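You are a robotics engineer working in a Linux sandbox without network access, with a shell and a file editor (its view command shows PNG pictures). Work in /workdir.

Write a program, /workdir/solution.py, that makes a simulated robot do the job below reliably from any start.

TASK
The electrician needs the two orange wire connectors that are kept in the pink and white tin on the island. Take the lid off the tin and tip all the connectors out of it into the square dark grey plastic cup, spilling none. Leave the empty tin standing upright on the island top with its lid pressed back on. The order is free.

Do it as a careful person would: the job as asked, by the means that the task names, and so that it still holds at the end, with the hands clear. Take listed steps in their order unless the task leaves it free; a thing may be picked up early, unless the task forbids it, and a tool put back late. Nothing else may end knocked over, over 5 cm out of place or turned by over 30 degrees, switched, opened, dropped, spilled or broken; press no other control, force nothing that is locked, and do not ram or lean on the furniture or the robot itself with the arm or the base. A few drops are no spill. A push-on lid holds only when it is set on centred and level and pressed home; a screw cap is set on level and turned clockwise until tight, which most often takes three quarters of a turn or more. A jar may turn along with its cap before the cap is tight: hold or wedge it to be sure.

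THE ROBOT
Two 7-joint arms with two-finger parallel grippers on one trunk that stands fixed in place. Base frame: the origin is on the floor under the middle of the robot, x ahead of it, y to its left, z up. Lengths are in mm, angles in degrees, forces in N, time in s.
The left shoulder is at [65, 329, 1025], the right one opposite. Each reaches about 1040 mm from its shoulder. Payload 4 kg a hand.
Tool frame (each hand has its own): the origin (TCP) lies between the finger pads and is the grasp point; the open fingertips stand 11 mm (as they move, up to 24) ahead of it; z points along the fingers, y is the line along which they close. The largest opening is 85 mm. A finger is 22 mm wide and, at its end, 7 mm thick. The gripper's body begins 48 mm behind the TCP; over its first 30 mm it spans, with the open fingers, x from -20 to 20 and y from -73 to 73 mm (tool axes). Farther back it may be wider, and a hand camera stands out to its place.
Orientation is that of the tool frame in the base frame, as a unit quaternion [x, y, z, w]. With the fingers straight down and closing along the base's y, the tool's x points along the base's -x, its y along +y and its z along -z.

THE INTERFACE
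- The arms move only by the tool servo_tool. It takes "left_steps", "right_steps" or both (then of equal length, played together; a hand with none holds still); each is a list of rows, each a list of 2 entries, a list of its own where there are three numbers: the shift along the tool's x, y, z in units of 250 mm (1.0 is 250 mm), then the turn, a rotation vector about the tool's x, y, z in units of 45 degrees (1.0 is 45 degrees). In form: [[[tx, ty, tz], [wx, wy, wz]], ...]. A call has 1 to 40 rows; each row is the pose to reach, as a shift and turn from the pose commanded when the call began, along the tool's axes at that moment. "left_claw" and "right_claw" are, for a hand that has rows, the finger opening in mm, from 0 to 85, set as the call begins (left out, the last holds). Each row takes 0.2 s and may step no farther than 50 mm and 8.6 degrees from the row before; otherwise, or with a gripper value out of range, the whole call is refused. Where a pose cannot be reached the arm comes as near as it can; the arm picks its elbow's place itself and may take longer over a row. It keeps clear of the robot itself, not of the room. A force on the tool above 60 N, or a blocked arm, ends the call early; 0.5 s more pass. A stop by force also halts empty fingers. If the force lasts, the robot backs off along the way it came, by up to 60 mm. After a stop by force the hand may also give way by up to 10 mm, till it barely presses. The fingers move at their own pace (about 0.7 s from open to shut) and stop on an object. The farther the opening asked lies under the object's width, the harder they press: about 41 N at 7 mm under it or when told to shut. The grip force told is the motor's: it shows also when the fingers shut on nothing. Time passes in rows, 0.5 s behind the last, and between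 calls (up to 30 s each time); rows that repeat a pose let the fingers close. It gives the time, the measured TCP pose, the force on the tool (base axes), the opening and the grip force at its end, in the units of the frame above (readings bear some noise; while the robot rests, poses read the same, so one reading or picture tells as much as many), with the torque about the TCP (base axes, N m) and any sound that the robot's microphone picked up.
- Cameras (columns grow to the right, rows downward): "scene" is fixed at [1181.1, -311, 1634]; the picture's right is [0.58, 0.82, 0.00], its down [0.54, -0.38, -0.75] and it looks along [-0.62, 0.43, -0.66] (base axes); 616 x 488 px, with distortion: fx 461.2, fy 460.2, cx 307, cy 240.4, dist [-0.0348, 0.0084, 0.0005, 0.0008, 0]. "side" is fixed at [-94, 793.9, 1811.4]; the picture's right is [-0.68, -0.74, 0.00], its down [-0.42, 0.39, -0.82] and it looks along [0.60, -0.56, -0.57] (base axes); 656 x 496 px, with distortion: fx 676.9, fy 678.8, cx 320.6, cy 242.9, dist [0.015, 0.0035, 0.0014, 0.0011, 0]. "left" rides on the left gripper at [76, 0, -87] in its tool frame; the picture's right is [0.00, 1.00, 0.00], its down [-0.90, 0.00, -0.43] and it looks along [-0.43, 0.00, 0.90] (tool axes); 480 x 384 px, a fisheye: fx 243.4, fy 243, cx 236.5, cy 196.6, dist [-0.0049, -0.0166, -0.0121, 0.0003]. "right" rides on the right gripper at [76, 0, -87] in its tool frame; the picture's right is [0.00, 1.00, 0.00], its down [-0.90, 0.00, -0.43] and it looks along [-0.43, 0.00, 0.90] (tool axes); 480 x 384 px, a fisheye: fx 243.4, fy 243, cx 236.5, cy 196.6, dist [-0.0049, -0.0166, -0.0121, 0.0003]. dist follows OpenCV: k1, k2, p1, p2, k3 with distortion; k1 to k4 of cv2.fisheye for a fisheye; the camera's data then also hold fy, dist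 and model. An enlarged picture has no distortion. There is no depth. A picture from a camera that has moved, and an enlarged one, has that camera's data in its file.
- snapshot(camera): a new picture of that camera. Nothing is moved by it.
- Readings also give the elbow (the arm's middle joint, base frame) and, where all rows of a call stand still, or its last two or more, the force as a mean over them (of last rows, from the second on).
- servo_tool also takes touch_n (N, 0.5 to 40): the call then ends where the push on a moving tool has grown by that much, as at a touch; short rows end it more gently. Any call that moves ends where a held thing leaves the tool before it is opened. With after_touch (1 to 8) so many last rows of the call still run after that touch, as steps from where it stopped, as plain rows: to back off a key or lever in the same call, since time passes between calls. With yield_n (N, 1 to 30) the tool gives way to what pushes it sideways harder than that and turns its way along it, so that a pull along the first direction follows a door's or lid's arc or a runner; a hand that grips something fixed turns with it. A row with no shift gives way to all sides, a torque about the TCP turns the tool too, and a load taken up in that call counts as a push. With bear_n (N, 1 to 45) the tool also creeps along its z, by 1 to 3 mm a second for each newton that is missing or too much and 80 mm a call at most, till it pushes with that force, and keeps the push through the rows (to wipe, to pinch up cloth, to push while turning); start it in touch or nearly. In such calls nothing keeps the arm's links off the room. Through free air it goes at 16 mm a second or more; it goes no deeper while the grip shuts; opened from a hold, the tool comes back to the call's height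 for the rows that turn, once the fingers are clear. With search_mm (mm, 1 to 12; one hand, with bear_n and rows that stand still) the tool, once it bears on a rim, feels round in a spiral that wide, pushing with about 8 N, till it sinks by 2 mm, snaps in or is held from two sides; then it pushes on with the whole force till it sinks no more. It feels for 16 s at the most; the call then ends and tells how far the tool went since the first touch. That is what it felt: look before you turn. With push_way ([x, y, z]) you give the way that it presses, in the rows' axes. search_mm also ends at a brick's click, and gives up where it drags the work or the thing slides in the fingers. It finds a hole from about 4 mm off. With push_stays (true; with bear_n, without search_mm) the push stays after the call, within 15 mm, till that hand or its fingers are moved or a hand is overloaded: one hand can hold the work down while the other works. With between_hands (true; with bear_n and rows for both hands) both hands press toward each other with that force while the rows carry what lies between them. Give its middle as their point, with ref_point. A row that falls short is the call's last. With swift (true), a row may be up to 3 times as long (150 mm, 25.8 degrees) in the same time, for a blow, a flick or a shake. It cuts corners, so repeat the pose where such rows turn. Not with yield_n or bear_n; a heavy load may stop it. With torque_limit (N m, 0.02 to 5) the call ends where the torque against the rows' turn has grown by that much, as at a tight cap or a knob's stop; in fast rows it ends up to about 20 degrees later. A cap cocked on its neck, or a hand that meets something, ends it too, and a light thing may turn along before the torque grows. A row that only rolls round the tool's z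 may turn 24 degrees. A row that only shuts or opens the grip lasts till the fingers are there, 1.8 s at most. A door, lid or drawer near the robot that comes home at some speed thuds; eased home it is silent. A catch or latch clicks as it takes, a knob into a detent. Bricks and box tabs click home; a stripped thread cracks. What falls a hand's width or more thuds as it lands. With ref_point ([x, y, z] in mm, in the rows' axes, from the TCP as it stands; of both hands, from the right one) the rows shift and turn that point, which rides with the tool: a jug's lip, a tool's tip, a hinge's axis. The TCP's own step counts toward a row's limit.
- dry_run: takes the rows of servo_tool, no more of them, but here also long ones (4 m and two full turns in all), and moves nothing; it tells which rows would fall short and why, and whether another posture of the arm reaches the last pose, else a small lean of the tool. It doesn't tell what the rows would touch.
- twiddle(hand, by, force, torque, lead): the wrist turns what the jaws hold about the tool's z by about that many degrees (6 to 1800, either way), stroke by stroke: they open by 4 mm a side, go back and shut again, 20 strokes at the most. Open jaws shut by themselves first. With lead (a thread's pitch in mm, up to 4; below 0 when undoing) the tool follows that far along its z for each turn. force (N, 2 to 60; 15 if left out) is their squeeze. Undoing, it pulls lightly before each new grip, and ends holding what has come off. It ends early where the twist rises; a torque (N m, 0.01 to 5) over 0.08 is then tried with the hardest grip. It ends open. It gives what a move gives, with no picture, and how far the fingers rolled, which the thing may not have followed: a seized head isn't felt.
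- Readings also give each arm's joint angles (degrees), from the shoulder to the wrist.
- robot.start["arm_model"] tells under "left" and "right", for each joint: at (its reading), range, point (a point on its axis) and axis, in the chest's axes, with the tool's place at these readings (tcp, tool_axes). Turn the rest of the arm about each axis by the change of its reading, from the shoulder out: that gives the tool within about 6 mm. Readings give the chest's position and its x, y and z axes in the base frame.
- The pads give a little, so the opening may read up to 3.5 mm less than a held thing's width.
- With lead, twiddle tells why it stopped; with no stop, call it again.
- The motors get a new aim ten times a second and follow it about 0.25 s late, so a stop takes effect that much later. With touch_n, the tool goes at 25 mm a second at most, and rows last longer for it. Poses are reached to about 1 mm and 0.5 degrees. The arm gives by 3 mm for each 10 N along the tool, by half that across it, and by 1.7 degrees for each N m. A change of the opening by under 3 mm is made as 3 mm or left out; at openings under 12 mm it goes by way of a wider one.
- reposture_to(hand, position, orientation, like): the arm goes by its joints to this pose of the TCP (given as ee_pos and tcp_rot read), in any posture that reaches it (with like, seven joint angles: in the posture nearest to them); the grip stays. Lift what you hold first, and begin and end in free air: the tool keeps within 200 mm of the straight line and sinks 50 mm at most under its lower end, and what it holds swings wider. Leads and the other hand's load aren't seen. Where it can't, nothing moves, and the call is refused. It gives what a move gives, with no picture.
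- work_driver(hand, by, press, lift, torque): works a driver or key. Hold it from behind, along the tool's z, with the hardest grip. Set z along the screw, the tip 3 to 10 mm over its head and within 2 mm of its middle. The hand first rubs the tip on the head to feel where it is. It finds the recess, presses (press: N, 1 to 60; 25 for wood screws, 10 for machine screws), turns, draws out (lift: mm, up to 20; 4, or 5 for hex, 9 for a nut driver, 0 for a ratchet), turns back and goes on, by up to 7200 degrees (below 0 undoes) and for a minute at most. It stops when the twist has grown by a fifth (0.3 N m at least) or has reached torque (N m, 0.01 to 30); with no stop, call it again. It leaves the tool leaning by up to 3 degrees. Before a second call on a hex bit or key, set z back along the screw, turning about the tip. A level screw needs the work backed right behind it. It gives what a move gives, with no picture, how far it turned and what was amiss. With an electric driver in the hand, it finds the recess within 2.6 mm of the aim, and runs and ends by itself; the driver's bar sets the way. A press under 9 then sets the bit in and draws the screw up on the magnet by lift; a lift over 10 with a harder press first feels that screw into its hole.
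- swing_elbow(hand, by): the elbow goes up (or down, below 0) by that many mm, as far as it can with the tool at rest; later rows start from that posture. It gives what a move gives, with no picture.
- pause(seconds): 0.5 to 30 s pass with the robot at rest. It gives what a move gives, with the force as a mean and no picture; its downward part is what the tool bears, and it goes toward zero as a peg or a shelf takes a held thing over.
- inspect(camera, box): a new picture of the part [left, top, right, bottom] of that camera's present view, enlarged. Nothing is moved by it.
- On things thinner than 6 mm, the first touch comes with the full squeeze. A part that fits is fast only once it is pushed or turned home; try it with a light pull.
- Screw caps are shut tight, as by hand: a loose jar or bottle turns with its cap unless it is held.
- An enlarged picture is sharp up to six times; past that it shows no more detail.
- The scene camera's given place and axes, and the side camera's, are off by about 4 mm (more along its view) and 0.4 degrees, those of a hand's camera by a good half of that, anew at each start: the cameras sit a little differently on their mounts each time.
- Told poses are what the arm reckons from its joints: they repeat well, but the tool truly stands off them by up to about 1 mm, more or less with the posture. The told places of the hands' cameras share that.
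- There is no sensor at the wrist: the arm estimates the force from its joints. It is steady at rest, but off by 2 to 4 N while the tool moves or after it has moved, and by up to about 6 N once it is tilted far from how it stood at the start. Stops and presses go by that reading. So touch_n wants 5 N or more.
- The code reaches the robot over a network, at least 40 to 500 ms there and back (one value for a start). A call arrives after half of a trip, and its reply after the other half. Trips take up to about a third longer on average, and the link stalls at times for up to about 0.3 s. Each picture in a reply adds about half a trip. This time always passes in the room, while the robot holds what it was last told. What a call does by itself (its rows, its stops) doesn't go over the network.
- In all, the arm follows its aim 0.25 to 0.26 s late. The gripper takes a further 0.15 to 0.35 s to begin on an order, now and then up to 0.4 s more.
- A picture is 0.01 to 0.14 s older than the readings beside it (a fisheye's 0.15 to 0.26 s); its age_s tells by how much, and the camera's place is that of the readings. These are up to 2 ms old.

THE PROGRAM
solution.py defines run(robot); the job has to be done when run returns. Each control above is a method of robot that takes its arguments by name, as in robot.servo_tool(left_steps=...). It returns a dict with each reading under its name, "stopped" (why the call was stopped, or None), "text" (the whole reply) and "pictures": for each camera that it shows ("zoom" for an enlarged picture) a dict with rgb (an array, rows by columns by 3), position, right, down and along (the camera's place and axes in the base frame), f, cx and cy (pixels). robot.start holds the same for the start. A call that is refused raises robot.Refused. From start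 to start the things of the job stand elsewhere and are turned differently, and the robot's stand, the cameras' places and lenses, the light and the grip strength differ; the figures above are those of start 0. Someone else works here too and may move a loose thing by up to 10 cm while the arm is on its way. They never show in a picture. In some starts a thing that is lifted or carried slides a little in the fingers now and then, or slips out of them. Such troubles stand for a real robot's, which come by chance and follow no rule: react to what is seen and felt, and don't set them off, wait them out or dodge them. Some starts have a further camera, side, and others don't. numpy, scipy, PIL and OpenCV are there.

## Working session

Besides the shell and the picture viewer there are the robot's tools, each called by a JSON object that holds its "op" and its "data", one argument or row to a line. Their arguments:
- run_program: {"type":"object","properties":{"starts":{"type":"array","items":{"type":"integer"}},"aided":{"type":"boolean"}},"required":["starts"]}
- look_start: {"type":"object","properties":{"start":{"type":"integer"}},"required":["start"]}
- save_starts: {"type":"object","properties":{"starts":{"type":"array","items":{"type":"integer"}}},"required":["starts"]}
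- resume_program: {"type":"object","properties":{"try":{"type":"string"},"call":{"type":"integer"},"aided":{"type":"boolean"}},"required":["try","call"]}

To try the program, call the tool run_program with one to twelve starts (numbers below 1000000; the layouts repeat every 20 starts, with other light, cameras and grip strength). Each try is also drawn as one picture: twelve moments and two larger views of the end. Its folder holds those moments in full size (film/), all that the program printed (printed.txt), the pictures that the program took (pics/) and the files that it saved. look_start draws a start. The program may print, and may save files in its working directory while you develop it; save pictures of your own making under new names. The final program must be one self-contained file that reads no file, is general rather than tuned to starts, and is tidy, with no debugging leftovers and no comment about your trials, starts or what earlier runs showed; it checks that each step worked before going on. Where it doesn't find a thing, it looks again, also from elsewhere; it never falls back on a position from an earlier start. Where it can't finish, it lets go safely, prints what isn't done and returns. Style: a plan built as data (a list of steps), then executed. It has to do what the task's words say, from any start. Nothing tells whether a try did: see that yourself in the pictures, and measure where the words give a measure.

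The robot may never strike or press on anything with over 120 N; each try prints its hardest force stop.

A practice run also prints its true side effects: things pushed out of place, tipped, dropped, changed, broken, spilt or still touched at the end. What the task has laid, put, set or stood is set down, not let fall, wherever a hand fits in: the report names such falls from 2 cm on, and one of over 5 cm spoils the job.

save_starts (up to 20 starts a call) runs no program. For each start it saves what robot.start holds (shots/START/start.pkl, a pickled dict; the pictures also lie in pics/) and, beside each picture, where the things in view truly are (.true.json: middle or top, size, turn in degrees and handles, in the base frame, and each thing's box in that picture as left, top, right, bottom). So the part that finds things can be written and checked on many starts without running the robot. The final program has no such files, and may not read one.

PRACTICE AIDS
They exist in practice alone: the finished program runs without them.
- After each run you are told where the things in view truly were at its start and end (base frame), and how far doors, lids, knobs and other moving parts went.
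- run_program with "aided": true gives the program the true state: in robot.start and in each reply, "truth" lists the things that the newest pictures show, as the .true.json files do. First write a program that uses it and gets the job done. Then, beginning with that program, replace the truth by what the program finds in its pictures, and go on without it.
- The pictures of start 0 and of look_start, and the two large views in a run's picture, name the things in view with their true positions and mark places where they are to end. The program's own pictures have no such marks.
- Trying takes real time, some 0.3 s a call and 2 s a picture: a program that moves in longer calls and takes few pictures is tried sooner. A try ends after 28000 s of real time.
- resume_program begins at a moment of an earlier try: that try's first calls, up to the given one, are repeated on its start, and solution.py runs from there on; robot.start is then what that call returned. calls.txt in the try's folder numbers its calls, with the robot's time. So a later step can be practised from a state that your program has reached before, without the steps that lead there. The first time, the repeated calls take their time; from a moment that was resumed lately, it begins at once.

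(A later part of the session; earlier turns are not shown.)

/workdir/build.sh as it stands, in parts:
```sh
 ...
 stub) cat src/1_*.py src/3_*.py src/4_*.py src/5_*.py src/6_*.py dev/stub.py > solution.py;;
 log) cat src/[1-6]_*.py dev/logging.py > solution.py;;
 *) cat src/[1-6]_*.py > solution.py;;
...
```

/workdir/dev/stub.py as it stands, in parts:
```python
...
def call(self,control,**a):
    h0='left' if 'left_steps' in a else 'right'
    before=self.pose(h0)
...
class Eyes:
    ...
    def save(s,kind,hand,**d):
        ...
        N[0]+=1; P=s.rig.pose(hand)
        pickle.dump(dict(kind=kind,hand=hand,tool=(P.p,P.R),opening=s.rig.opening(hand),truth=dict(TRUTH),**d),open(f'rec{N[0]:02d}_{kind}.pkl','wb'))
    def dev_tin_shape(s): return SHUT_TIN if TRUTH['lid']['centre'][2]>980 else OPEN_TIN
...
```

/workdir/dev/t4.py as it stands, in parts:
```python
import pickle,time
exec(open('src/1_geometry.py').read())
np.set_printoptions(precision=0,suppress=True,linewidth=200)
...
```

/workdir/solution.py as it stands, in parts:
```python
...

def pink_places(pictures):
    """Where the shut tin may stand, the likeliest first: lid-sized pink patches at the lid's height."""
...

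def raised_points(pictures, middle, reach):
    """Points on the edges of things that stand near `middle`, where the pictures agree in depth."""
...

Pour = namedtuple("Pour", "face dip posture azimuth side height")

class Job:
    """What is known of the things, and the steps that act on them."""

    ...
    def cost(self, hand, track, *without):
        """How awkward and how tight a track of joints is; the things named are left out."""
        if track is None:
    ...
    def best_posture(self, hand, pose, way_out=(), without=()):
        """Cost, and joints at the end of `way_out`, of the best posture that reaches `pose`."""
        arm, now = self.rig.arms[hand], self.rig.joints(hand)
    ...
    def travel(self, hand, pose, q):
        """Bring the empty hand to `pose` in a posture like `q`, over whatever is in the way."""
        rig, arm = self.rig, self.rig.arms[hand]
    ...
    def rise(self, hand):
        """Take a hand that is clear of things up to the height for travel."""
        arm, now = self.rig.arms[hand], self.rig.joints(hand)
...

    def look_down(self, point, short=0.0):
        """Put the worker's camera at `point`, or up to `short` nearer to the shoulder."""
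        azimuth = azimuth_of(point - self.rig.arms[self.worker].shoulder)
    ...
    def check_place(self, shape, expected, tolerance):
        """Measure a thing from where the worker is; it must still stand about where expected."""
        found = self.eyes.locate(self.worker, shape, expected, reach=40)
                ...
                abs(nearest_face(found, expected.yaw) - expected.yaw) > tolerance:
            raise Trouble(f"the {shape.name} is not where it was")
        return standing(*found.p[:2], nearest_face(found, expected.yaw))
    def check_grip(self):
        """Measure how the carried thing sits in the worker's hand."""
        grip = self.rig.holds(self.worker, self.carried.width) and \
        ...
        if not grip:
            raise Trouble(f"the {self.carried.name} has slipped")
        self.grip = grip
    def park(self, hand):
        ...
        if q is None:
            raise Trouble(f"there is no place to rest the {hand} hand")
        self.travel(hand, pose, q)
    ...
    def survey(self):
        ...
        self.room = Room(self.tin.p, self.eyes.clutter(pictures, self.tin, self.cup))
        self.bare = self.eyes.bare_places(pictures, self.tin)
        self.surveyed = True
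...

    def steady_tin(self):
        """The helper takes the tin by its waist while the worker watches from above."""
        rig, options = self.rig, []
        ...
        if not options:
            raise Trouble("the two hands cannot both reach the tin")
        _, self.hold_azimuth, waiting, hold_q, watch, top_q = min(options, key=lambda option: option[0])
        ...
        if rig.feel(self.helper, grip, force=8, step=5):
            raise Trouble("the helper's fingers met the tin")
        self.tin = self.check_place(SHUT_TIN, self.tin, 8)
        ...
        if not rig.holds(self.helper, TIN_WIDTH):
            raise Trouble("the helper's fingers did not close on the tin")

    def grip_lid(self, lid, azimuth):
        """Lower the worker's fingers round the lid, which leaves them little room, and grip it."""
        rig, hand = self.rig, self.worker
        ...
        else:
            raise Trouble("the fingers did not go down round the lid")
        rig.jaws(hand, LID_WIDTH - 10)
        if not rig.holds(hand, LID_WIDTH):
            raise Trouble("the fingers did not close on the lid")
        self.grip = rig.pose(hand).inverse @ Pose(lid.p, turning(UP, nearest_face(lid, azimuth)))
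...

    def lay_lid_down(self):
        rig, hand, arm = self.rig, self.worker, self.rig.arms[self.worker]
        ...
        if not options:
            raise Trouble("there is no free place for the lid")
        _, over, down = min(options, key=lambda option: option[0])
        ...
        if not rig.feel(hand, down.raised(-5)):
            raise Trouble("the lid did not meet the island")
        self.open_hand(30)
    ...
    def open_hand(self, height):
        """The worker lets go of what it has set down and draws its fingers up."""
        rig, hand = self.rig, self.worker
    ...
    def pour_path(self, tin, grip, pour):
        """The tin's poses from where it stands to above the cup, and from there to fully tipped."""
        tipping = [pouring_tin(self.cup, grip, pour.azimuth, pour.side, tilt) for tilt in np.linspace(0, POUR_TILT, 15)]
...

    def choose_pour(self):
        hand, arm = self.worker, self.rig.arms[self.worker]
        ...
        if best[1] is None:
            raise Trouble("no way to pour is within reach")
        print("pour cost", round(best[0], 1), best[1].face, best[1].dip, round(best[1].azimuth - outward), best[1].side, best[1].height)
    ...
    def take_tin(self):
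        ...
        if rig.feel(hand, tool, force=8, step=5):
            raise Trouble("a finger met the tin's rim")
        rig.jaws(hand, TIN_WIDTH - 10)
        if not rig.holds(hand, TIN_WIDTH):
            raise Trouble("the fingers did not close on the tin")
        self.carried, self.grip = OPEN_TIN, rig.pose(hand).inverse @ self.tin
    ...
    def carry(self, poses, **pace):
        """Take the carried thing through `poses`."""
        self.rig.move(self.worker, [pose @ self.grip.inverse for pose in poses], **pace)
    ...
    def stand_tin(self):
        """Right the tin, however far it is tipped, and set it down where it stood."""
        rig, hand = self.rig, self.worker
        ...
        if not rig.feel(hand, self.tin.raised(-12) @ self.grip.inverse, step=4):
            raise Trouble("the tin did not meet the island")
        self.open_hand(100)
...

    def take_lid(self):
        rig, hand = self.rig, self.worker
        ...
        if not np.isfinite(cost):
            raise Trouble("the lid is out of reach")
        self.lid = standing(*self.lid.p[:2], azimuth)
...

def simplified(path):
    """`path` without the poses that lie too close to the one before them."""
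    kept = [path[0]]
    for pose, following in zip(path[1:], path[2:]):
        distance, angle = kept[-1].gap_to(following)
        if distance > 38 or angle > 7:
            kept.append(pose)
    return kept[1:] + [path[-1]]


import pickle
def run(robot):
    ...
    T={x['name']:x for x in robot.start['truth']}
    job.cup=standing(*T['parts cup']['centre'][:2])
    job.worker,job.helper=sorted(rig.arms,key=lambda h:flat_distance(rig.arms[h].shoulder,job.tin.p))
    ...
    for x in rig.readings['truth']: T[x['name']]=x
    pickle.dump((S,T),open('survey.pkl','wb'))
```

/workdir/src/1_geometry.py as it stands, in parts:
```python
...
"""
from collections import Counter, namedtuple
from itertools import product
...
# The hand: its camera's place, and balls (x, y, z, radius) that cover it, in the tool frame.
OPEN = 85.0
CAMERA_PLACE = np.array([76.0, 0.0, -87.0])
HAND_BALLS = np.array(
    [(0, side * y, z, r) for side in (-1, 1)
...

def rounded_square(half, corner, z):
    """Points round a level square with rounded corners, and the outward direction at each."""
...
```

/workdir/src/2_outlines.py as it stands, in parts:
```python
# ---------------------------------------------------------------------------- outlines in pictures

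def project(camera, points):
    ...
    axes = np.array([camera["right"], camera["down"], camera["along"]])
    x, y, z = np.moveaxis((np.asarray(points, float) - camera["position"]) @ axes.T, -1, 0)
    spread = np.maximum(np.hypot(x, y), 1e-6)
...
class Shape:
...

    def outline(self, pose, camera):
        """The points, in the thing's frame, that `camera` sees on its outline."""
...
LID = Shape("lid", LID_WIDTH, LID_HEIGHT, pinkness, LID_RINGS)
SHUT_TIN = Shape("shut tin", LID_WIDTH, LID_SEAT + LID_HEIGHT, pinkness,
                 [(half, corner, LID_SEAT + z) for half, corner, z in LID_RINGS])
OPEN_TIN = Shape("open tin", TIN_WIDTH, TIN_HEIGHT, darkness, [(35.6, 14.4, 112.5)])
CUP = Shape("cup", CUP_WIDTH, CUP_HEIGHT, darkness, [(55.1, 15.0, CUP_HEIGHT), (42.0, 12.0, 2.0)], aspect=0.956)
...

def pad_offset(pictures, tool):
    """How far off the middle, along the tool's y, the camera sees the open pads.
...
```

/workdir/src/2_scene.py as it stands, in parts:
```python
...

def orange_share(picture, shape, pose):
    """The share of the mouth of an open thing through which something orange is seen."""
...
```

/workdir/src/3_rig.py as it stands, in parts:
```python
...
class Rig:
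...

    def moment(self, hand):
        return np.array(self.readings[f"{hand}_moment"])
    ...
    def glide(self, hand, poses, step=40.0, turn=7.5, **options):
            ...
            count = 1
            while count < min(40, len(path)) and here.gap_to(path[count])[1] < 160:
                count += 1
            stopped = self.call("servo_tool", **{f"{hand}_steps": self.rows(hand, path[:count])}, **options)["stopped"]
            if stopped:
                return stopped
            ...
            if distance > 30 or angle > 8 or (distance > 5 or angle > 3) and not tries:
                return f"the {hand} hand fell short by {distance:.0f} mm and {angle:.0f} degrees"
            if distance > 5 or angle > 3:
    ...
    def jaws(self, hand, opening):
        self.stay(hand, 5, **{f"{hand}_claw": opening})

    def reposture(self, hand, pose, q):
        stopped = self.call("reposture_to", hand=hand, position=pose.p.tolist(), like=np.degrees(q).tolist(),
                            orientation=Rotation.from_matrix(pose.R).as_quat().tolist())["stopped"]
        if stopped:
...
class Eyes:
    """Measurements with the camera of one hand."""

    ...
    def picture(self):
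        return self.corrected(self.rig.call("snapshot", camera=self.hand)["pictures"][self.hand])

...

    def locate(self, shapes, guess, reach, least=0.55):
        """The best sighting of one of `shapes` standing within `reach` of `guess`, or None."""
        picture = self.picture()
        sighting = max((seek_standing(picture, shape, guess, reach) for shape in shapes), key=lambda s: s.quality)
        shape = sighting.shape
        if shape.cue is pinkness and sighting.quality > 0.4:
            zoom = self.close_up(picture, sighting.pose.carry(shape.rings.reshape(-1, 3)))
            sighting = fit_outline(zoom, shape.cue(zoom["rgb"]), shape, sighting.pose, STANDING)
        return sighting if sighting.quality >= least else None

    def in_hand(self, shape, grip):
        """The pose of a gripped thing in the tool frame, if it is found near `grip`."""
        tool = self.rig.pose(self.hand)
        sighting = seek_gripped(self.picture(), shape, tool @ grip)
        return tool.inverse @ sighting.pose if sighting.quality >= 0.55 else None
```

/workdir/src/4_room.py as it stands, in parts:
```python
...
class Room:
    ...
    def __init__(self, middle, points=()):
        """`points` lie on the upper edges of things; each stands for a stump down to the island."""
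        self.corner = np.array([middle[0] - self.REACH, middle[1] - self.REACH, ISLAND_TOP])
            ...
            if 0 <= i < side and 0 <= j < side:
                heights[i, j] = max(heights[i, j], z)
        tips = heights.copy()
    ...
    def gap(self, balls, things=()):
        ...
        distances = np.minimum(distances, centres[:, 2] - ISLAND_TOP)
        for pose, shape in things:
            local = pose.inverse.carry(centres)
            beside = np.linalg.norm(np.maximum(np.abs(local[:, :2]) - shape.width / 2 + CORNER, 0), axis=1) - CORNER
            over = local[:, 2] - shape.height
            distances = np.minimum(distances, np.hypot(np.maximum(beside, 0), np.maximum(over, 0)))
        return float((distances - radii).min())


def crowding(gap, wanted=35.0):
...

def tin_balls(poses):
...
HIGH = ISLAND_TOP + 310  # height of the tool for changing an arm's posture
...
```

View /workdir/dev/m1.png

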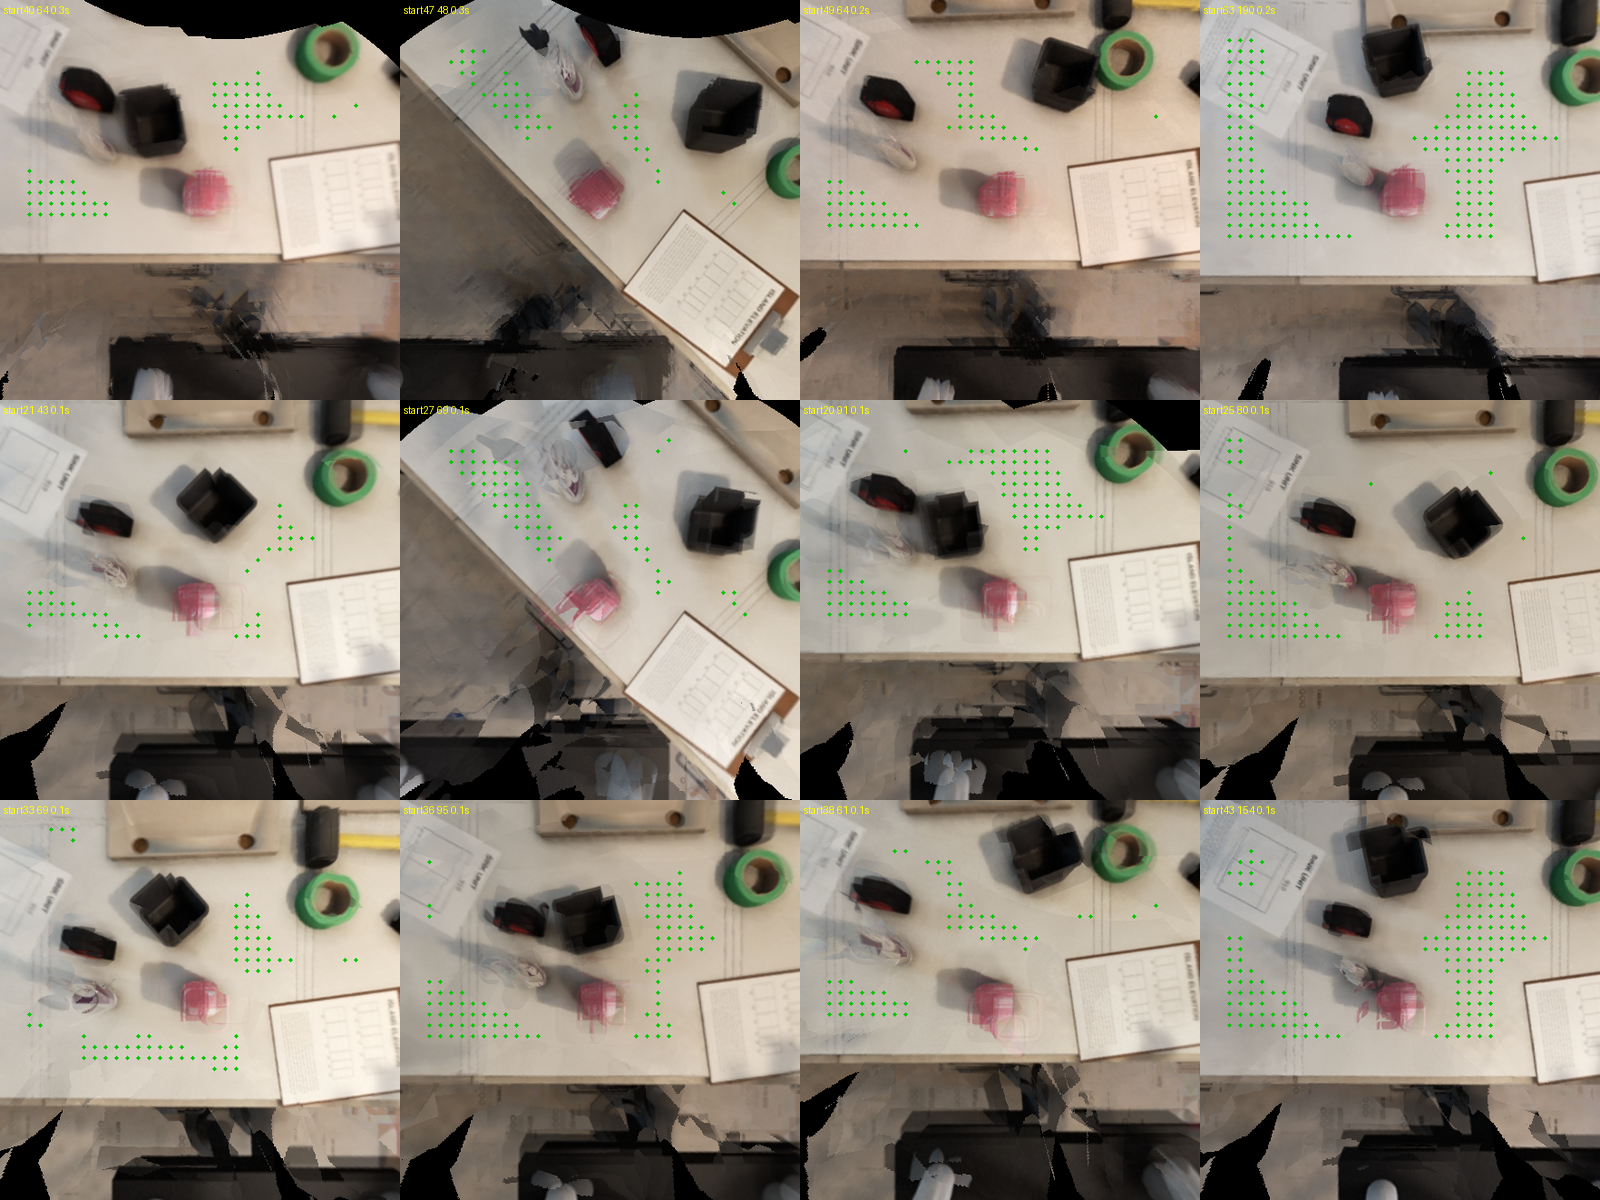

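```bash
cd /workdir && python - <<'E'
import re
def sub(path, old, new):
    s=open(path).read(); assert s.count(old)==1,(path,old,s.count(old)); open(path,'w').write(s.replace(old,new))
sub('src/1_geometry.py','from collections import Counter, namedtuple','from collections import namedtuple')
sub('src/1_geometry.py','''def rounded_square(half''','''def simplified(path):
    """`path` without the poses that lie too close to the one before them."""
    kept = [path[0]]
    for pose, following in zip(path[1:], path[2:]):
        distance, angle = kept[-1].gap_to(following)
        if distance > 38 or angle > 7:
            kept.append(pose)
    return kept[1:] + [path[-1]]


def rounded_square(half''')
sub('src/3_rig.py','''            while count < min(40, len(path)) and here.gap_to(path[count])[1] < 160:
                count += 1
            stopped = self.call("servo_tool", **{f"{hand}_steps": self.rows(hand, path[:count])}, **options)["stopped"]
''','''            while count < min(39, len(path)) and here.gap_to(path[count])[1] < 160:
                count += 1
            rows = self.rows(hand, path[:count] + [path[count - 1]])
            stopped = self.call("servo_tool", **{f"{hand}_steps": rows}, **options)["stopped"]
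''')
s=open('src/3_rig.py').read()
i=s.index('    def locate(self, shapes')
s=s[:i]+'''    def locate(self, shapes, guess, reach, least=0.55):
        """A sighting of the first of `shapes` that is found standing within `reach` of `guess`, or None."""
        picture = self.picture()
        for shape in shapes:
            sighting = seek_standing(picture, shape, guess, reach)
            if shape.cue is pinkness and sighting.quality > 0.4:
                zoom = self.close_up(picture, sighting.pose.carry(shape.rings.reshape(-1, 3)))
                sighting = fit_outline(zoom, shape.cue(zoom["rgb"]), shape, sighting.pose, STANDING)
            if sighting.quality >= least:
                return sighting
        return None

    def in_hand(self, shape, grip):
        """The pose of a gripped thing in the tool frame, if it is found near `grip`."""
        tool = self.rig.pose(self.hand)
        sighting = seek_gripped(self.picture(), shape, tool @ grip)
        return tool.inverse @ sighting.pose if sighting.quality >= 0.55 else None


'''
open('src/3_rig.py','w').write(s)
sub('src/3_rig.py','''    def moment(self, hand):''','''    def last_heard(self, *sounds):
        return next((sound for sound in reversed(self.sounds) if sound in sounds), None)

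    def moment(self, hand):''')
sub('src/4_room.py','''        for pose, shape in things:
            local = pose.inverse.carry(centres)
            beside = np.linalg.norm(np.maximum(np.abs(local[:, :2]) - shape.width / 2 + CORNER, 0), axis=1) - CORNER
            over = local[:, 2] - shape.height
            distances = np.minimum(distances, np.hypot(np.maximum(beside, 0), np.maximum(over, 0)))
        return float((distances - radii).min())

''','''        for pose, shape in things:
            distances = np.minimum(distances, shape.distances(pose, centres))
        return float((distances - radii).min())

''')
sub('src/2_outlines.py','''    def outline(self, pose, camera):''','''    def distances(self, pose, points):
        """How far points are from the thing, as it stands at `pose`."""
        local = pose.inverse.carry(points)
        beside = np.linalg.norm(np.maximum(np.abs(local[:, :2]) - self.width / 2 + CORNER, 0), axis=1) - CORNER
        return np.hypot(np.maximum(beside, 0), np.maximum(local[:, 2] - self.height, 0))

    def outline(self, pose, camera):''')
sub('src/4_room.py','''        """`points` lie on the upper edges of things; each stands for a stump down to the island."""''',
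'''        """`points` lie on the edges of things; each stands for a stump, somewhat taller for safety."""''')
sub('src/4_room.py','heights[i, j] = max(heights[i, j], z)','heights[i, j] = max(heights[i, j], 1.15 * z)')
sub('src/4_room.py','''HOLD_DIP = 15.0''','''SURVEY_HEIGHT, LOOK_HEIGHT = 440.0, 320.0  # of the camera above the island
HOLD_DIP = 15.0''')
sub('src/4_room.py','''def eye_over(''','''def upright(sighting, azimuth=0.0):
    """The pose on the island of a sighted thing, its x along the side nearest to `azimuth`."""
    return standing(*sighting.pose.p[:2], nearest_face(sighting.pose, azimuth))


def eye_over(''')
E
cat > src/5_job.py <<'E'
# ---------------------------------------------------------------------------- the job

Pour = namedtuple("Pour", "face dip posture azimuth side height")


class Job:
    """What is known of the things, and the steps that act on them."""

    def __init__(self, robot):
        self.rig = Rig(robot)
        self.room = Room(np.zeros(3))
        self.worker = self.helper = self.eyes = self.bare = None
        self.tin = self.cup = None
        self.lid = None  # its pose while it lies on the island
        self.carried = self.grip = None  # the shape in the worker's hand, and its pose in the tool frame
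        self.hold_azimuth = self.pour = None
        self.surveyed = self.sure = self.poured = self.askew = self.pressed = False
        self.covered = True
        self.doubts = []

    # ------------------------------------------------------------------ getting about

    def things(self, *without):
        known = {"tin": (self.tin, SHUT_TIN), "lid": (self.lid, LID), "cup": (self.cup, CUP)}
        return [thing for name, thing in known.items() if thing[0] is not None and name not in without]

    def cost(self, hand, track, *without):
        """How awkward and how tight a track of joints is; the things named are left out."""
        arm = self.rig.arms[hand]
        return arm.strain(track) + crowding(self.room.gap(arm.balls(track), self.things(*without)))

    def best_posture(self, hand, pose, way_out=(), without=()):
        """Cost, and joints at the end of `way_out`, of the best posture that reaches `pose`."""
        arm, now = self.rig.arms[hand], self.rig.joints(hand)
        path = [pose] + subdivide([pose, *way_out], 45, 10)
        options = [(np.inf, None)]
        for q in arm.postures(pose):
            track = arm.follow(path, q)
            if track is not None:
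                options.append((self.cost(hand, track, *without) + np.abs(track[-1] - now).max() / 5, track[-1]))
        return cheapest(options)

    def travel(self, hand, pose, q):
        """Bring the empty hand to `pose` in a posture like `q`, over whatever is in the way."""
        rig, arm = self.rig, self.rig.arms[hand]
        now, others = rig.joints(hand), rig.balls("left" if hand == "right" else "right")
        room_needed = min(45.0, self.room.gap(arm.balls([now, q]), self.things()) - 6)
        arm_needed = min(30.0, ball_gap(arm.balls([now, q]), others) - 6)
        for height in (0, HIGH - 100, HIGH - 50, HIGH, HIGH + 60):
            path = arm.sweep([now, arm.lifted(now, height), arm.lifted(q, height), q])[:-1] + [pose]
            track = arm.follow(path, now)
            if track is None or np.abs(track[-1] - q)[4:].max() > 0.8:
                continue
            swept = arm.balls(track)
            if self.room.gap(swept, self.things()) >= room_needed and ball_gap(swept, others) >= arm_needed:
                stopped = rig.glide(hand, simplified(path))
                if stopped and "fell short" not in stopped:
                    raise Trouble(stopped)
                if not stopped and np.abs(rig.joints(hand) - q)[4:].max() < 1.2:
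                    return
                break
        self.rise(hand)
        above = arm.lifted(q, HIGH)
        rig.reposture(hand, arm.forward(above)[0], above)
        rig.move(hand, simplified(arm.sweep([above, q])[:-1] + [pose]))

    def rise(self, hand):
        """Take a hand that is clear of things up to the height for travel."""
        arm, now = self.rig.arms[hand], self.rig.joints(hand)
        path = arm.sweep([now, arm.lifted(now, HIGH)])
        if path:
            self.rig.move(hand, simplified(path))

    def park(self, hand, toward):
        """Put a hand high and out of the other's way, pointing `toward` a place."""
        shoulder = self.rig.arms[hand].shoulder
        aside = np.sign(shoulder[1])
        place = shoulder + 380 * heading(aside * max(aside * azimuth_of(toward - shoulder), -10))
        place[2] = HIGH + 30
        pose = Pose(place, hand_axes(azimuth_of(toward - place), 30))
        _, q = self.best_posture(hand, pose)
        if q is None:
            raise Trouble(f"there is no place to rest the {hand} hand")
        self.travel(hand, pose, q)

    def carry(self, poses, **pace):
        """Take the carried thing through `poses`."""
        self.rig.move(self.worker, [pose @ self.grip.inverse for pose in poses], **pace)

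    def open_hand(self, height):
        """The worker lets go of what it has set down and draws its fingers up."""
        rig, hand = self.rig, self.worker
        rig.jaws(hand, OPEN)
        self.carried = None
        rig.move(hand, [rig.pose(hand).raised(height)], step=8)

    # ------------------------------------------------------------------ looking

    def look_down(self, point, short, dips=(70, 56, 42)):
        """Put the worker's camera at `point`, or up to `short` nearer to the shoulder."""
        azimuth = azimuth_of(point - self.rig.arms[self.worker].shoulder)
        options = []
        for back, dip, lift in product((0, short / 2, short), dips, (0, 50)):
            pose = eye_over(point - back * heading(azimuth) + lift * UP, azimuth, dip)
            cost, q = self.best_posture(self.worker, pose)
            options.append((cost + (dips[0] - dip) / 15 + back / 30 + lift / 25, pose, q))
            if options[-1][0] < 0.7:
                break
        _, pose, q = cheapest(options)
        if q is not None:
            self.travel(self.worker, pose, q)
        return q is not None

    def find(self, shapes, guess):
        """A sighting from straight above of one of `shapes`, sought at `guess` and then round it."""
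        for place in [guess] + [guess.shifted(150 * heading(azimuth)) for azimuth in range(0, 360, 72)]:
            for _ in range(3):
                sighting = self.look_down(place.p + LOOK_HEIGHT * UP, 90) and self.eyes.locate(shapes, place, 140)
                if not sighting:
                    break
                if flat_distance(sighting.pose.p, place.p) < 30:
                    return sighting
                place = upright(sighting)
        raise Trouble(f"the {shapes[0].name} was not found")

    def check_place(self, shape, expected, tolerance, least=0.55):
        """Measure a thing from where the worker is; it must still stand about where expected."""
        sighting = self.eyes.locate([shape], expected, 40, least)
        if not sighting or max(upright(sighting, expected.yaw).gap_to(expected)) > tolerance:
            raise Trouble(f"the {shape.name} is not where it was")
        return upright(sighting, expected.yaw)

    def check_grip(self):
        """Measure how the carried thing sits in the worker's hand."""
        grip = self.rig.holds(self.worker, self.carried.width) and self.eyes.in_hand(self.carried, self.grip)
        if not grip:
            raise Trouble(f"the {self.carried.name} has slipped")
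        self.grip = grip

    def likely_places(self):
        """Where the tin may be: by the first pictures, then by new ones as the hands look about."""
        yield from pink_places(self.rig.robot.start["pictures"].values())
        for azimuth, hand in product((0, 40, -40), self.rig.arms):
            self.park(hand, 800 * heading(azimuth))
            yield from pink_places([Eyes(self.rig, camera).picture() for camera in (hand, "scene")])

    def spot_tin(self):
        """Find the tin roughly; the arm nearer to it becomes the worker."""
        arms = self.rig.arms
        for place in self.likely_places():
            self.worker, self.helper = sorted(arms, key=lambda hand: flat_distance(arms[hand].shoulder, place.p))
            self.eyes = Eyes(self.rig, self.worker)
            self.park(self.helper, place.p)
            sighting = self.look_down(place.p + SURVEY_HEIGHT * UP, 120) and self.eyes.locate([SHUT_TIN], place, 140)
            if sighting:
                self.tin = upright(sighting)
                return
        raise Trouble("the tin was not found")

    def glimpses(self):
        """Three pictures from close together, beginning where the worker is."""
        here, pictures = self.rig.pose(self.worker), [self.eyes.picture()]
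        for back, aside in ((55, 0), (25, 50)):
            self.rig.move(self.worker, [here.shifted(aside * heading(here.yaw + 90) - back * heading(here.yaw))])
            pictures.append(self.eyes.picture())
        return pictures

    def survey(self):
        """Look round the tin for the cup, for what else stands there, and for bare places."""
        outward = azimuth_of(self.tin.p - self.rig.arms[self.worker].shoulder)
        pictures, tins, cups = [], [self.tin], []
        for ahead, aside in ((-90, 110), (90, 0), (-90, -110), (60, -280), (60, 280)):
            point = self.tin.p + ahead * heading(outward) + aside * heading(outward + 90) + SURVEY_HEIGHT * UP
            if (len(pictures) < 9 or not cups) and self.look_down(point, 120, dips=(58, 44)):
                pictures += self.glimpses()
                tin = seek_standing(pictures[-3], SHUT_TIN, self.tin, 140)
                cup = seek_standing(pictures[-3], CUP, self.tin, 420)
                tins += [upright(tin)] if tin.quality >= 0.55 else []
                cups += [cup] if cup.quality >= 0.6 else []
        if not cups:
            raise Trouble("the cup was not found")
        self.tin, self.cup = tins[-1], upright(max(cups, key=lambda cup: cup.quality))
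        self.eyes.offset += pad_offset(pictures, self.rig.pose(self.worker))
        pictures = without_hand(pictures)
        points = np.vstack([raised_points(pictures[k:k + 3]) for k in range(0, len(pictures), 3)])
        for pose, shape in [(tin, SHUT_TIN) for tin in tins] + [(upright(cup), CUP) for cup in cups]:
            points = points[shape.distances(pose, points) > 16]
        self.room = Room(self.tin.p, points)
        self.bare = bare_places(pictures, self.tin.p)
        self.surveyed = True

    def take_stock(self):
        """See where the tin stands, and whether the lid is on it or where else."""
        sighting = self.find([SHUT_TIN, OPEN_TIN], self.tin)
        self.tin, self.covered = upright(sighting), sighting.shape is SHUT_TIN
        self.lid = None if self.covered else upright(self.find([LID], self.lid or self.tin))
        self.sure = True

    # ------------------------------------------------------------------ taking the lid off

    def steady_tin(self):
        """The helper takes the tin by its waist while the worker watches from above."""
        rig, options = self.rig, []
        for azimuth, height in product(self.tin.yaw + 90 * np.arange(4), (95, 55)):
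            grip = side_grip(self.tin, azimuth, HOLD_DIP)
            before = grip.shifted(-80 * grip.R[:, 2])
            waiting = before.shifted(150 * UP - 70 * heading(azimuth))
            top = lid_grip(self.tin.raised(LID_SEAT), azimuth)
            hold_cost, hold_q = self.best_posture(self.helper, grip, [before, waiting], ["tin"])
            top_cost, top_q = self.best_posture(self.worker, top, [top.raised(height)], ["tin"])
            if hold_q is not None and top_q is not None:
                apart = ball_gap(rig.arms[self.helper].balls([hold_q]), rig.arms[self.worker].balls([top_q]))
                cost = hold_cost + top_cost + crowding(apart) - height / 20
                options.append((cost, azimuth, waiting, hold_q, top.raised(height), top_q))
        if not options:
            raise Trouble("the two hands cannot both reach the tin")
        _, self.hold_azimuth, waiting, hold_q, watch, top_q = cheapest(options)
        self.travel(self.worker, watch, top_q)
        self.travel(self.helper, waiting, hold_q)

        self.tin = self.check_place(SHUT_TIN, self.tin, 20)
        grip = side_grip(self.tin, nearest_face(self.tin, self.hold_azimuth), HOLD_DIP)
        rig.move(self.helper, [grip.shifted(-80 * grip.R[:, 2])], step=25)
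        self.tin = self.check_place(SHUT_TIN, self.tin, 4)
        if rig.feel(self.helper, grip, force=8, step=5):
            raise Trouble("the helper's fingers met the tin")
        self.tin = self.check_place(SHUT_TIN, self.tin, 8)
        rig.jaws(self.helper, TIN_WIDTH - 10)
        if not rig.holds(self.helper, TIN_WIDTH):
            raise Trouble("the helper's fingers did not close on the tin")

    def grip_lid(self, lid, azimuth):
        """Lower the worker's fingers round the lid, which leaves them little room, and grip it."""
        rig, hand = self.rig, self.worker
        grip = lid_grip(lid, nearest_face(lid, azimuth))
        across, offset = grip.R[:, 1], 0.0
        for _ in range(6):
            aim = grip.shifted(offset * across)
            rig.move(hand, [aim.raised(26)], step=15)
            unloaded = rig.moment(hand)
            if not rig.feel(hand, aim, force=8) or rig.pose(hand).p[2] < aim.p[2] + 4:
                break
            rig.stay(hand, 3, bear_n=12)
            offset += 1.5 * np.sign((rig.moment(hand) - unloaded) @ np.cross(across, UP))
        else:
            raise Trouble("the fingers did not go down round the lid")
        rig.jaws(hand, LID_WIDTH - 10)
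        if not rig.holds(hand, LID_WIDTH):
            raise Trouble("the fingers did not close on the lid")
        self.grip = rig.pose(hand).inverse @ Pose(lid.p, turning(UP, nearest_face(lid, azimuth)))

    def pull_lid(self):
        rig, hand = self.rig, self.worker
        self.tin = self.check_place(SHUT_TIN, self.tin, 10)
        self.grip_lid(self.tin.raised(LID_SEAT), self.hold_azimuth)
        start = rig.pose(hand)
        rig.move(hand, [start.raised(25)], step=4)
        self.carried, self.covered, self.askew = LID, False, False
        rig.move(hand, [start.raised(45)], step=15)
        self.check_grip()

    def lay_lid_down(self):
        rig, hand, arm = self.rig, self.worker, self.rig.arms[self.worker]
        here, helper = rig.pose(hand), rig.balls(self.helper)
        options = []
        for place in self.bare:
            if not 135 < flat_distance(place, self.tin.p) < 380 or flat_distance(place, self.cup.p) < 150:
                continue
            down = Pose(place + LID_GRIP_HEIGHT * UP, here.R)
            over = down.raised(here.p[2] - down.p[2])
            track = arm.follow(subdivide([here, over, down], 45, 8), rig.joints(hand))
            if track is not None:
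                balls = arm.balls(track[1:])
                balls = balls[balls[:, 2] - balls[:, 3] > ISLAND_TOP + 15]
                tight = min(self.room.gap(balls, self.things("tin", "lid")), ball_gap(arm.balls(track[-3:]), helper),
                            self.room.gap(arm.balls(track[-2:-1]), self.things("lid")))
                cost = arm.strain(track) + crowding(tight) + flat_distance(place, self.tin.p) / 100
                options.append((cost, over, down))
        if not options:
            raise Trouble("there is no free place for the lid")
        _, over, down = cheapest(options)
        self.lid = standing(*down.p[:2], (down @ self.grip).yaw)
        rig.move(hand, [over, down.raised(35)], step=25)
        if not rig.feel(hand, down.raised(-5)):
            raise Trouble("the lid did not meet the island")
        self.open_hand(30)
        rig.move(hand, [over])

    def release_tin(self):
        rig, hand = self.rig, self.helper
        rig.jaws(hand, OPEN)
        here = rig.pose(hand)
        before = here.shifted(-80 * here.R[:, 2])
        rig.move(hand, [before], step=20)
        rig.move(hand, [before.shifted(150 * UP - 70 * heading(azimuth_of(here.R[:, 2])))])
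        self.park(hand, self.cup.p)

    # ------------------------------------------------------------------ pouring

    def pour_path(self, tin, grip, pour):
        """The tin's poses from where it stands to above the cup, and from there to fully tipped."""
        tipping = [pouring_tin(self.cup, grip, pour.azimuth, pour.side, tilt) for tilt in np.linspace(0, POUR_TILT, 15)]
        lifted = tin.raised(pour.height - tin.p[2])
        return [tin, lifted, tipping[0].raised(pour.height - tipping[0].p[2]), tipping[0]], tipping

    def choose_pour(self):
        hand, arm = self.worker, self.rig.arms[self.worker]
        grips = []
        for face, dip in product(self.tin.yaw + 90 * np.arange(4), (25.0, 33.0)):
            tool = side_grip(self.tin, face, dip)
            for q in arm.postures(tool):
                track = arm.follow(subdivide([tool, tool.raised(1), tool.raised(130)], 45, 8), q)
                if track is not None:
                    grips.append((self.cost(hand, track, "tin") + (dip - 25) / 8, face, dip, track))
        outward = azimuth_of(self.cup.p - arm.shoulder)
        best = (np.inf, None)
        for grip_cost, face, dip, rising in sorted(grips, key=lambda option: option[0]):
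            tin = standing(*self.tin.p[:2], face)
            grip = tin.inverse @ side_grip(tin, face, dip)
            for swing, side, height in product((0, -25, 25, -50, 50), (1, -1), (130, 220)):
                cost = grip_cost + abs(swing) / 50 + (height - 130) / 45
                if cost >= best[0]:
                    continue
                pour = Pour(face, dip, rising[-1], outward + swing, side, ISLAND_TOP + height)
                carrying, tipping = self.pour_path(tin, grip, pour)
                path = subdivide(carrying[1:], 40, 10) + tipping[1:]
                track = arm.follow([pose @ grip for pose in path], rising[-1])
                if track is not None:
                    balls = np.vstack([arm.balls(track), tin_balls(path)])
                    cost += arm.strain(track) + crowding(self.room.gap(balls))
                    cost += crowding(self.room.gap(arm.balls(track), self.things("tin")), 15)
                    best = cheapest([best, (cost, pour)])
        if best[1] is None:
            raise Trouble("no way to pour is within reach")
        return best[1]

    def take_tin(self):
        rig, hand = self.rig, self.worker
        self.cup = upright(self.find([CUP], self.cup))
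        self.tin = upright(self.find([OPEN_TIN], self.tin))
        self.pour = self.choose_pour()
        self.tin = standing(*self.tin.p[:2], self.pour.face)
        self.travel(hand, side_grip(self.tin, self.pour.face, self.pour.dip).raised(130), self.pour.posture)
        for tolerance in (20, 6):
            self.tin = self.check_place(OPEN_TIN, self.tin, tolerance)
            tool = side_grip(self.tin, self.tin.yaw, self.pour.dip)
            rig.move(hand, [tool.raised(88)], step=15)
        if rig.feel(hand, tool, force=8, step=5):
            raise Trouble("a finger met the tin's rim")
        rig.jaws(hand, TIN_WIDTH - 10)
        if not rig.holds(hand, TIN_WIDTH):
            raise Trouble("the fingers did not close on the tin")
        self.carried, self.grip = OPEN_TIN, rig.pose(hand).inverse @ self.tin
        self.check_grip()

    def empty_tin(self):
        """Tip the tin over the cup. Part way, before anything slides, the camera sees into both."""
        carrying, tipping = self.pour_path(self.tin, self.grip.inverse, self.pour)
        self.carry(carrying[1:2], step=15)
        self.check_grip()
        self.carry(carrying[2:] + tipping[1:7], step=25, turn=6)
        self.check_grip()
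        for _ in range(2):
            self.check_place(CUP, self.cup, 13, least=0.42)
            self.carry(tipping[7:], step=15, turn=3)
            self.rig.stay(self.worker, 5)
            self.carry(tipping[-2:5:-1], step=25, turn=6)
            self.check_grip()
            self.poured = orange_share(self.eyes.picture(), OPEN_TIN, self.rig.pose(self.worker) @ self.grip) < 0.01
            if self.poured:
                return

    def stand_tin(self):
        """Right the tin, however far it is tipped, and set it down where it stood."""
        rig, hand = self.rig, self.worker
        now = rig.pose(hand) @ self.grip
        carrying, tipping = self.pour_path(self.tin, self.grip.inverse, self.pour)
        if flat_distance(now.p, self.tin.p) > 25:
            way_back = [pose for pose in tipping[::-1] if pose.R[2, 2] > now.R[2, 2] + 0.02]
            self.carry(way_back + (carrying[2:0:-1] if way_back else carrying[1:2]), step=25, turn=6)
            self.grip = self.eyes.in_hand(OPEN_TIN, self.grip) or self.grip
            self.carry([self.tin.raised(60)], step=20)
        if not rig.feel(hand, self.tin.raised(-20) @ self.grip.inverse, step=4):
            raise Trouble("the tin did not meet the island")
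        self.open_hand(100)

    def check_cup(self):
        self.cup = upright(self.find([CUP], self.cup))
        filled = orange_share(self.eyes.picture(), CUP, self.cup) > 0.003
        if not (filled or self.poured):
            raise Trouble("the connectors are still in the tin")
        if not (filled and self.poured):
            self.doubts.append("the tin may not be empty" if filled else "no connector can be seen in the cup")
        self.poured = True
        self.tin = upright(self.find([OPEN_TIN], self.tin))

    # ------------------------------------------------------------------ putting the lid back

    def take_lid(self):
        rig, hand = self.rig, self.worker
        options = []
        for azimuth in self.lid.yaw + 90 * np.arange(4):
            grip = lid_grip(self.lid, azimuth)
            onto = lid_grip(self.tin.raised(LID_SEAT), nearest_face(self.tin, azimuth))
            sight = eye_over(self.tin.p + SIGHT_HEIGHT * UP, onto.yaw)
            cost, q = self.best_posture(hand, grip.raised(35), [grip.raised(150)], ["lid"])
            options.append((cost + self.best_posture(hand, onto, [onto.raised(50), sight], ["tin"])[0], azimuth, q))
        cost, azimuth, q = cheapest(options)
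        if not np.isfinite(cost):
            raise Trouble("the lid is out of reach")
        self.lid = standing(*self.lid.p[:2], azimuth)
        self.travel(hand, lid_grip(self.lid, azimuth).raised(150), q)
        self.lid = self.check_place(LID, self.lid, 25)
        rig.move(hand, [lid_grip(self.lid, self.lid.yaw).raised(55)], step=30)
        self.lid = self.check_place(LID, self.lid, 8)
        self.grip_lid(self.lid, azimuth)
        self.carried = LID
        self.check_grip()
        self.carry([self.lid.raised(150)], step=15)
        self.check_grip()

    def set_lid_on(self):
        """Measure the tin past the held lid and lower the lid till it touches, round the rim."""
        rig, hand = self.rig, self.worker
        self.tin = standing(*self.tin.p[:2], nearest_face(self.tin, (rig.pose(hand) @ self.grip).yaw))
        for _ in range(3):
            rig.move(hand, [eye_over(self.tin.p + SIGHT_HEIGHT * UP, self.tin.yaw)], step=25)
            self.tin = self.check_place(OPEN_TIN, self.tin, 20)
            seat = self.tin.raised(LID_SEAT)
            self.carry([seat.raised(45)], step=25)
            self.check_grip()
            self.carry([seat.raised(25)], step=8)
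            touched = rig.feel(hand, seat.raised(-6) @ self.grip.inverse, step=2)
            if touched and (rig.pose(hand) @ self.grip).p[2] < seat.p[2] + 10:
                self.open_hand(55)
                self.lid, self.covered = None, True
                return
            self.carry([seat.raised(45)], step=8)
        raise Trouble("the lid did not go down round the tin's rim")

    def press_lid(self):
        """Press on the middle of the lid with the shut fingertips till it has snapped home."""
        rig, hand = self.rig, self.worker
        options = []
        for azimuth in self.tin.yaw + 90 * np.arange(4):
            top = lid_grip(self.tin.raised(LID_SEAT), azimuth)
            options.append((*self.best_posture(hand, top.raised(25), [top.raised(55)], ["tin"]), top))
        _, q, top = cheapest(options)
        if q is None:
            raise Trouble("the tin is out of reach")
        if flat_distance(rig.pose(hand).p, top.p) > 12 or rig.pose(hand).p[2] > top.p[2] + 80:
            self.travel(hand, top.raised(55), q)
        self.tin = self.check_place(SHUT_TIN, self.tin, 15)
        rig.jaws(hand, 0)
        top = Pose(self.tin.p + (SHUT_TIN.height + SHUT_FINGERTIP) * UP, hand_axes(rig.pose(hand).yaw, 90))
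        rig.move(hand, [top.raised(15)], step=20)
        if not rig.feel(hand, top.raised(-8)):
            raise Trouble("the fingertips did not meet the lid")
        for force in (15, 30, 42):
            if force <= 30 or rig.last_heard("pop", "snap") != "snap":
                rig.stay(hand, 5, bear_n=force)
        rig.glide(hand, [top.raised(15)], step=5)
        rig.move(hand, [top.raised(30)], step=10, **{f"{hand}_claw": OPEN})
        self.askew = rig.last_heard("pop", "snap") != "snap"
        if self.askew:
            raise Trouble("the lid did not snap home")
        self.tin = self.check_place(SHUT_TIN, self.tin, 15)
        self.pressed = True

    # ------------------------------------------------------------------ letting go

    def holding(self):
        return self.carried is not None and self.rig.holds(self.worker, self.carried.width)

    def put_back(self):
        if self.holding():
            self.lay_lid_down() if self.carried is LID else self.stand_tin()

    def lower_in_place(self):
        if self.holding():
            here = self.rig.pose(self.worker)
            self.rig.feel(self.worker, here.raised(ISLAND_TOP + 10 - here.p[2]), step=4)

    def clear_worker(self):
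        low = ISLAND_TOP + TIN_HEIGHT + 45 - self.rig.pose(self.worker).p[2]
        if low > 0 or self.rig.opening(self.worker) < OPEN - 2:
            self.open_hand(max(low, 0.0))
        self.rise(self.worker)

    def clear_helper(self):
        if self.rig.pose(self.helper).p[2] < ISLAND_TOP + TIN_HEIGHT:
            self.release_tin()


E
cat > src/6_plan.py <<'E'
# ---------------------------------------------------------------------------- the plan

Stage = namedtuple("Stage", "goal done steps")

PLAN = [
    Stage("survey the island", lambda job: job.surveyed,
          [Job.spot_tin, Job.survey]),
    Stage("find the tin and its lid", lambda job: job.sure,
          [Job.take_stock]),
    Stage("take the lid off", lambda job: not job.covered or (job.poured and not job.askew),
          [Job.steady_tin, Job.pull_lid, Job.lay_lid_down, Job.release_tin]),
    Stage("tip the connectors into the cup", lambda job: job.poured,
          [Job.take_tin, Job.empty_tin, Job.stand_tin, Job.check_cup]),
    Stage("set the lid on the empty tin", lambda job: job.poured and job.covered,
          [Job.take_lid, Job.set_lid_on]),
    Stage("press the lid home", lambda job: job.pressed,
          [Job.press_lid, Job.clear_worker]),
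]
LETTING_GO = [Job.put_back, Job.lower_in_place, Job.clear_worker, Job.clear_helper]
MOST_TROUBLES = 6


def let_go(job):
    """Set down whatever is held and take both hands clear, as far as that can be done."""
    for step in LETTING_GO if job.worker else []:
        try:
            step(job)
        except Trouble as trouble:
            print(f"While letting go: {trouble}")


def run(robot):
    """Carry out the first stage that is not done, till none is left; after a trouble, look afresh."""
    job, troubles = Job(robot), 0
    while (undone := [stage for stage in PLAN if not stage.done(job)]) and troubles <= MOST_TROUBLES:
        try:
            for step in undone[0].steps:
                step(job)
        except Trouble as trouble:
            print(f"Could not {undone[0].goal}: {trouble}")
            troubles, job.sure = troubles + 1, False
            let_go(job)
    if undone:
        print("Not done: " + "; ".join(stage.goal for stage in undone))
    elif job.doubts:
        print("The tin is shut again, but " + " and ".join(job.doubts))
    else:
        print("Done: the connectors are in the cup and the empty tin stands shut.")
E
python - <<'E'
def sub(path, old, new):
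    s=open(path).read(); assert s.count(old)==1,(path,old,s.count(old)); open(path,'w').write(s.replace(old,new))
sub('src/1_geometry.py','OPEN = 85.0\n','OPEN = 85.0\nSHUT_FINGERTIP = 24.0  # ahead of the tool\'s origin\n')
sub('src/4_room.py','def tin_balls(','''def cheapest(options):
    return min(options, key=lambda option: option[0])


def tin_balls(''')
sub('src/3_rig.py','"""Measurements with the camera of one hand."""','"""Measurements with one camera, most often a hand\'s."""')
E
cat > dev/logging.py <<'E'


# ================================================================ development logging
import pickle, time as _time
TRUTH = {}; N = [0]; _print = print
def LOG(*a):
    with open('log.txt', 'a') as f: _print(*a, file=f)
def print(*a):
    LOG(*a); _print(*a)
def _r(v, n=1): return str(np.round(np.asarray(v, float), n).tolist()).replace(', ', ',')
def _truth(t):
    return ' '.join(f"{x['name'][-3:]}{[int(round(v)) for v in x['centre']]}y{x['yaw']:.0f}t{x['tilt']}".replace(' ', '') for x in t if x['name'] in ('tea tin', 'lid', 'parts cup') or 'conn' in x['name'])
_call = Rig.call; CALLS = [0]; LAST = {}
def call(self, control, **a):
    r = _call(self, control, **a); CALLS[0] += 1
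    t = r.get('truth', [])
    for x in t: TRUTH[x['name']] = x
    if control in ('servo_tool', 'reposture_to'):
        h = 'left' if ('left_steps' in a or a.get('hand') == 'left') else 'right'
        o = {k: v for k, v in a.items() if 'steps' not in k and k not in ('position', 'orientation', 'like', 'hand')}
        LOG(f"  #{CALLS[0]} {r['time_s']} {control[:3]} {h[0]} {o or ''} p={r[h+'_ee_pos']} F={r[h+'_ft_force']} M={r[h+'_moment']} w={r[h+'_gripper_width']} q={np.round(r[h+'_joint angles']).astype(int).tolist()} {(r['stopped'] or '')[:110]} {r.get('heard','')} | {_truth(t)}".replace(', ', ','))
    elif control in ('snapshot', 'inspect'):
        LAST['zoom'] = r['pictures'].get('zoom')
        if control == 'snapshot': LAST['pic'] = list(r['pictures'].values())[0]
    return r
Rig.call = call
def _save(kind, eyes, **d):
    N[0] += 1; P = eyes.rig.pose(eyes.hand)
    pickle.dump(dict(kind=kind, hand=eyes.hand, tool=(P.p, P.R), opening=eyes.rig.opening(eyes.hand), truth=dict(TRUTH), offset=eyes.offset, **LAST, **d), open(f'rec{N[0]:02d}_{kind}.pkl', 'wb'))
_NM = {'cup': 'parts cup', 'shut tin': 'lid', 'open tin': 'tea tin', 'lid': 'lid'}
_locate = Eyes.locate
def locate(self, shapes, guess, reach, least=0.55):
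    s = _locate(self, shapes, guess, reach, least); shape = s.shape if s else shapes[0]; t = TRUTH.get(_NM[shape.name])
    _save('locate', self, shape=shape.name, guess=(guess.p, guess.R), found=s and (s.pose.p, s.pose.R))
    LOG(f"   rec{N[0]} locate {shape.name}: " + (f"{_r(s.pose.p)} y{s.pose.yaw:.1f} q={s.quality:.2f} moved={_r(s.pose.p[:2]-guess.p[:2])}" + (f" err={_r(s.pose.p[:2]-t['centre'][:2])} {nearest_face(s.pose,t['yaw'])-t['yaw']:.1f}" if t else '') if s else 'NONE'))
    return s
Eyes.locate = locate
_in_hand = Eyes.in_hand
def in_hand(self, shape, grip):
    g = _in_hand(self, shape, grip); _save('inhand', self, shape=shape.name, grip=(grip.p, grip.R), found=g and (g.p, g.R))
    d = g and grip.inverse @ g
    LOG(f"   rec{N[0]} in_hand {shape.name}: " + (f"change={_r(d.p)} {_r(Rotation.from_matrix(d.R).as_rotvec(degrees=True))} tool_in_thing={_r(g.inverse.p)}" if g else 'NONE'))
    return g
Eyes.in_hand = in_hand
def _wrap(name, show):
    f = globals()[name]
    def g(*a, **k):
        v = f(*a, **k); LOG(f"   {name}: {show(v)}"); return v
    globals()[name] = g
_wrap('orange_share', lambda v: round(v, 4)); _wrap('pad_offset', lambda v: round(v, 2)); _wrap('raised_points', len); _wrap('bare_places', len)
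_wrap('pink_places', lambda v: [_r(p.p[:2], 0) for p in v])
_cheapest = cheapest
def cheapest(options):
    import sys
    v = _cheapest(options); who = sys._getframe(1).f_code.co_name
    if who in ('steady_tin', 'lay_lid_down', 'take_lid', 'look_down'): LOG(f"   {who} cost {v[0]:.1f} of {len(options)}")
    if who == 'choose_pour': LAST['pour'] = v[0]
    return v
_choose = Job.choose_pour
def choose_pour(self):
    p = _choose(self); LOG(f"   pour cost {LAST.pop('pour'):.1f} face {p.face:.0f} dip {p.dip} az {p.azimuth:.0f} side {p.side} h {p.height}"); return p
Job.choose_pour = choose_pour
_Room = Room.__init__
def _init(self, middle, points=()):
    _Room(self, middle, points); LAST['points'] = np.array(points)
Room.__init__ = _init
_without = without_hand
def without_hand(pictures):
    pickle.dump((pictures, dict(TRUTH)), open('survey.pkl', 'wb')); return _without(pictures)
def _step(f):
    def g(job):
        LOG('STEP', f.__name__, f'cpu={_time.process_time():.0f}'); f(job)
        if f.__name__ == 'survey': pickle.dump((LAST.pop('points'), job.bare, job.tin.p, job.cup.p), open('room.pkl', 'wb'))
    return g
for _stage in PLAN: _stage.steps[:] = map(_step, _stage.steps)
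LETTING_GO[:] = map(_step, LETTING_GO)
E
git mv 2>/dev/null; mv dev/logging.py dev/devlog.py; sed -i 's#dev/logging.py#dev/devlog.py#; /stub)/d' build.sh; ./build.sh log; python -c "import solution"; python -m pyflakes solution.py 2>/dev/null | head
```

```text
(no output)
```

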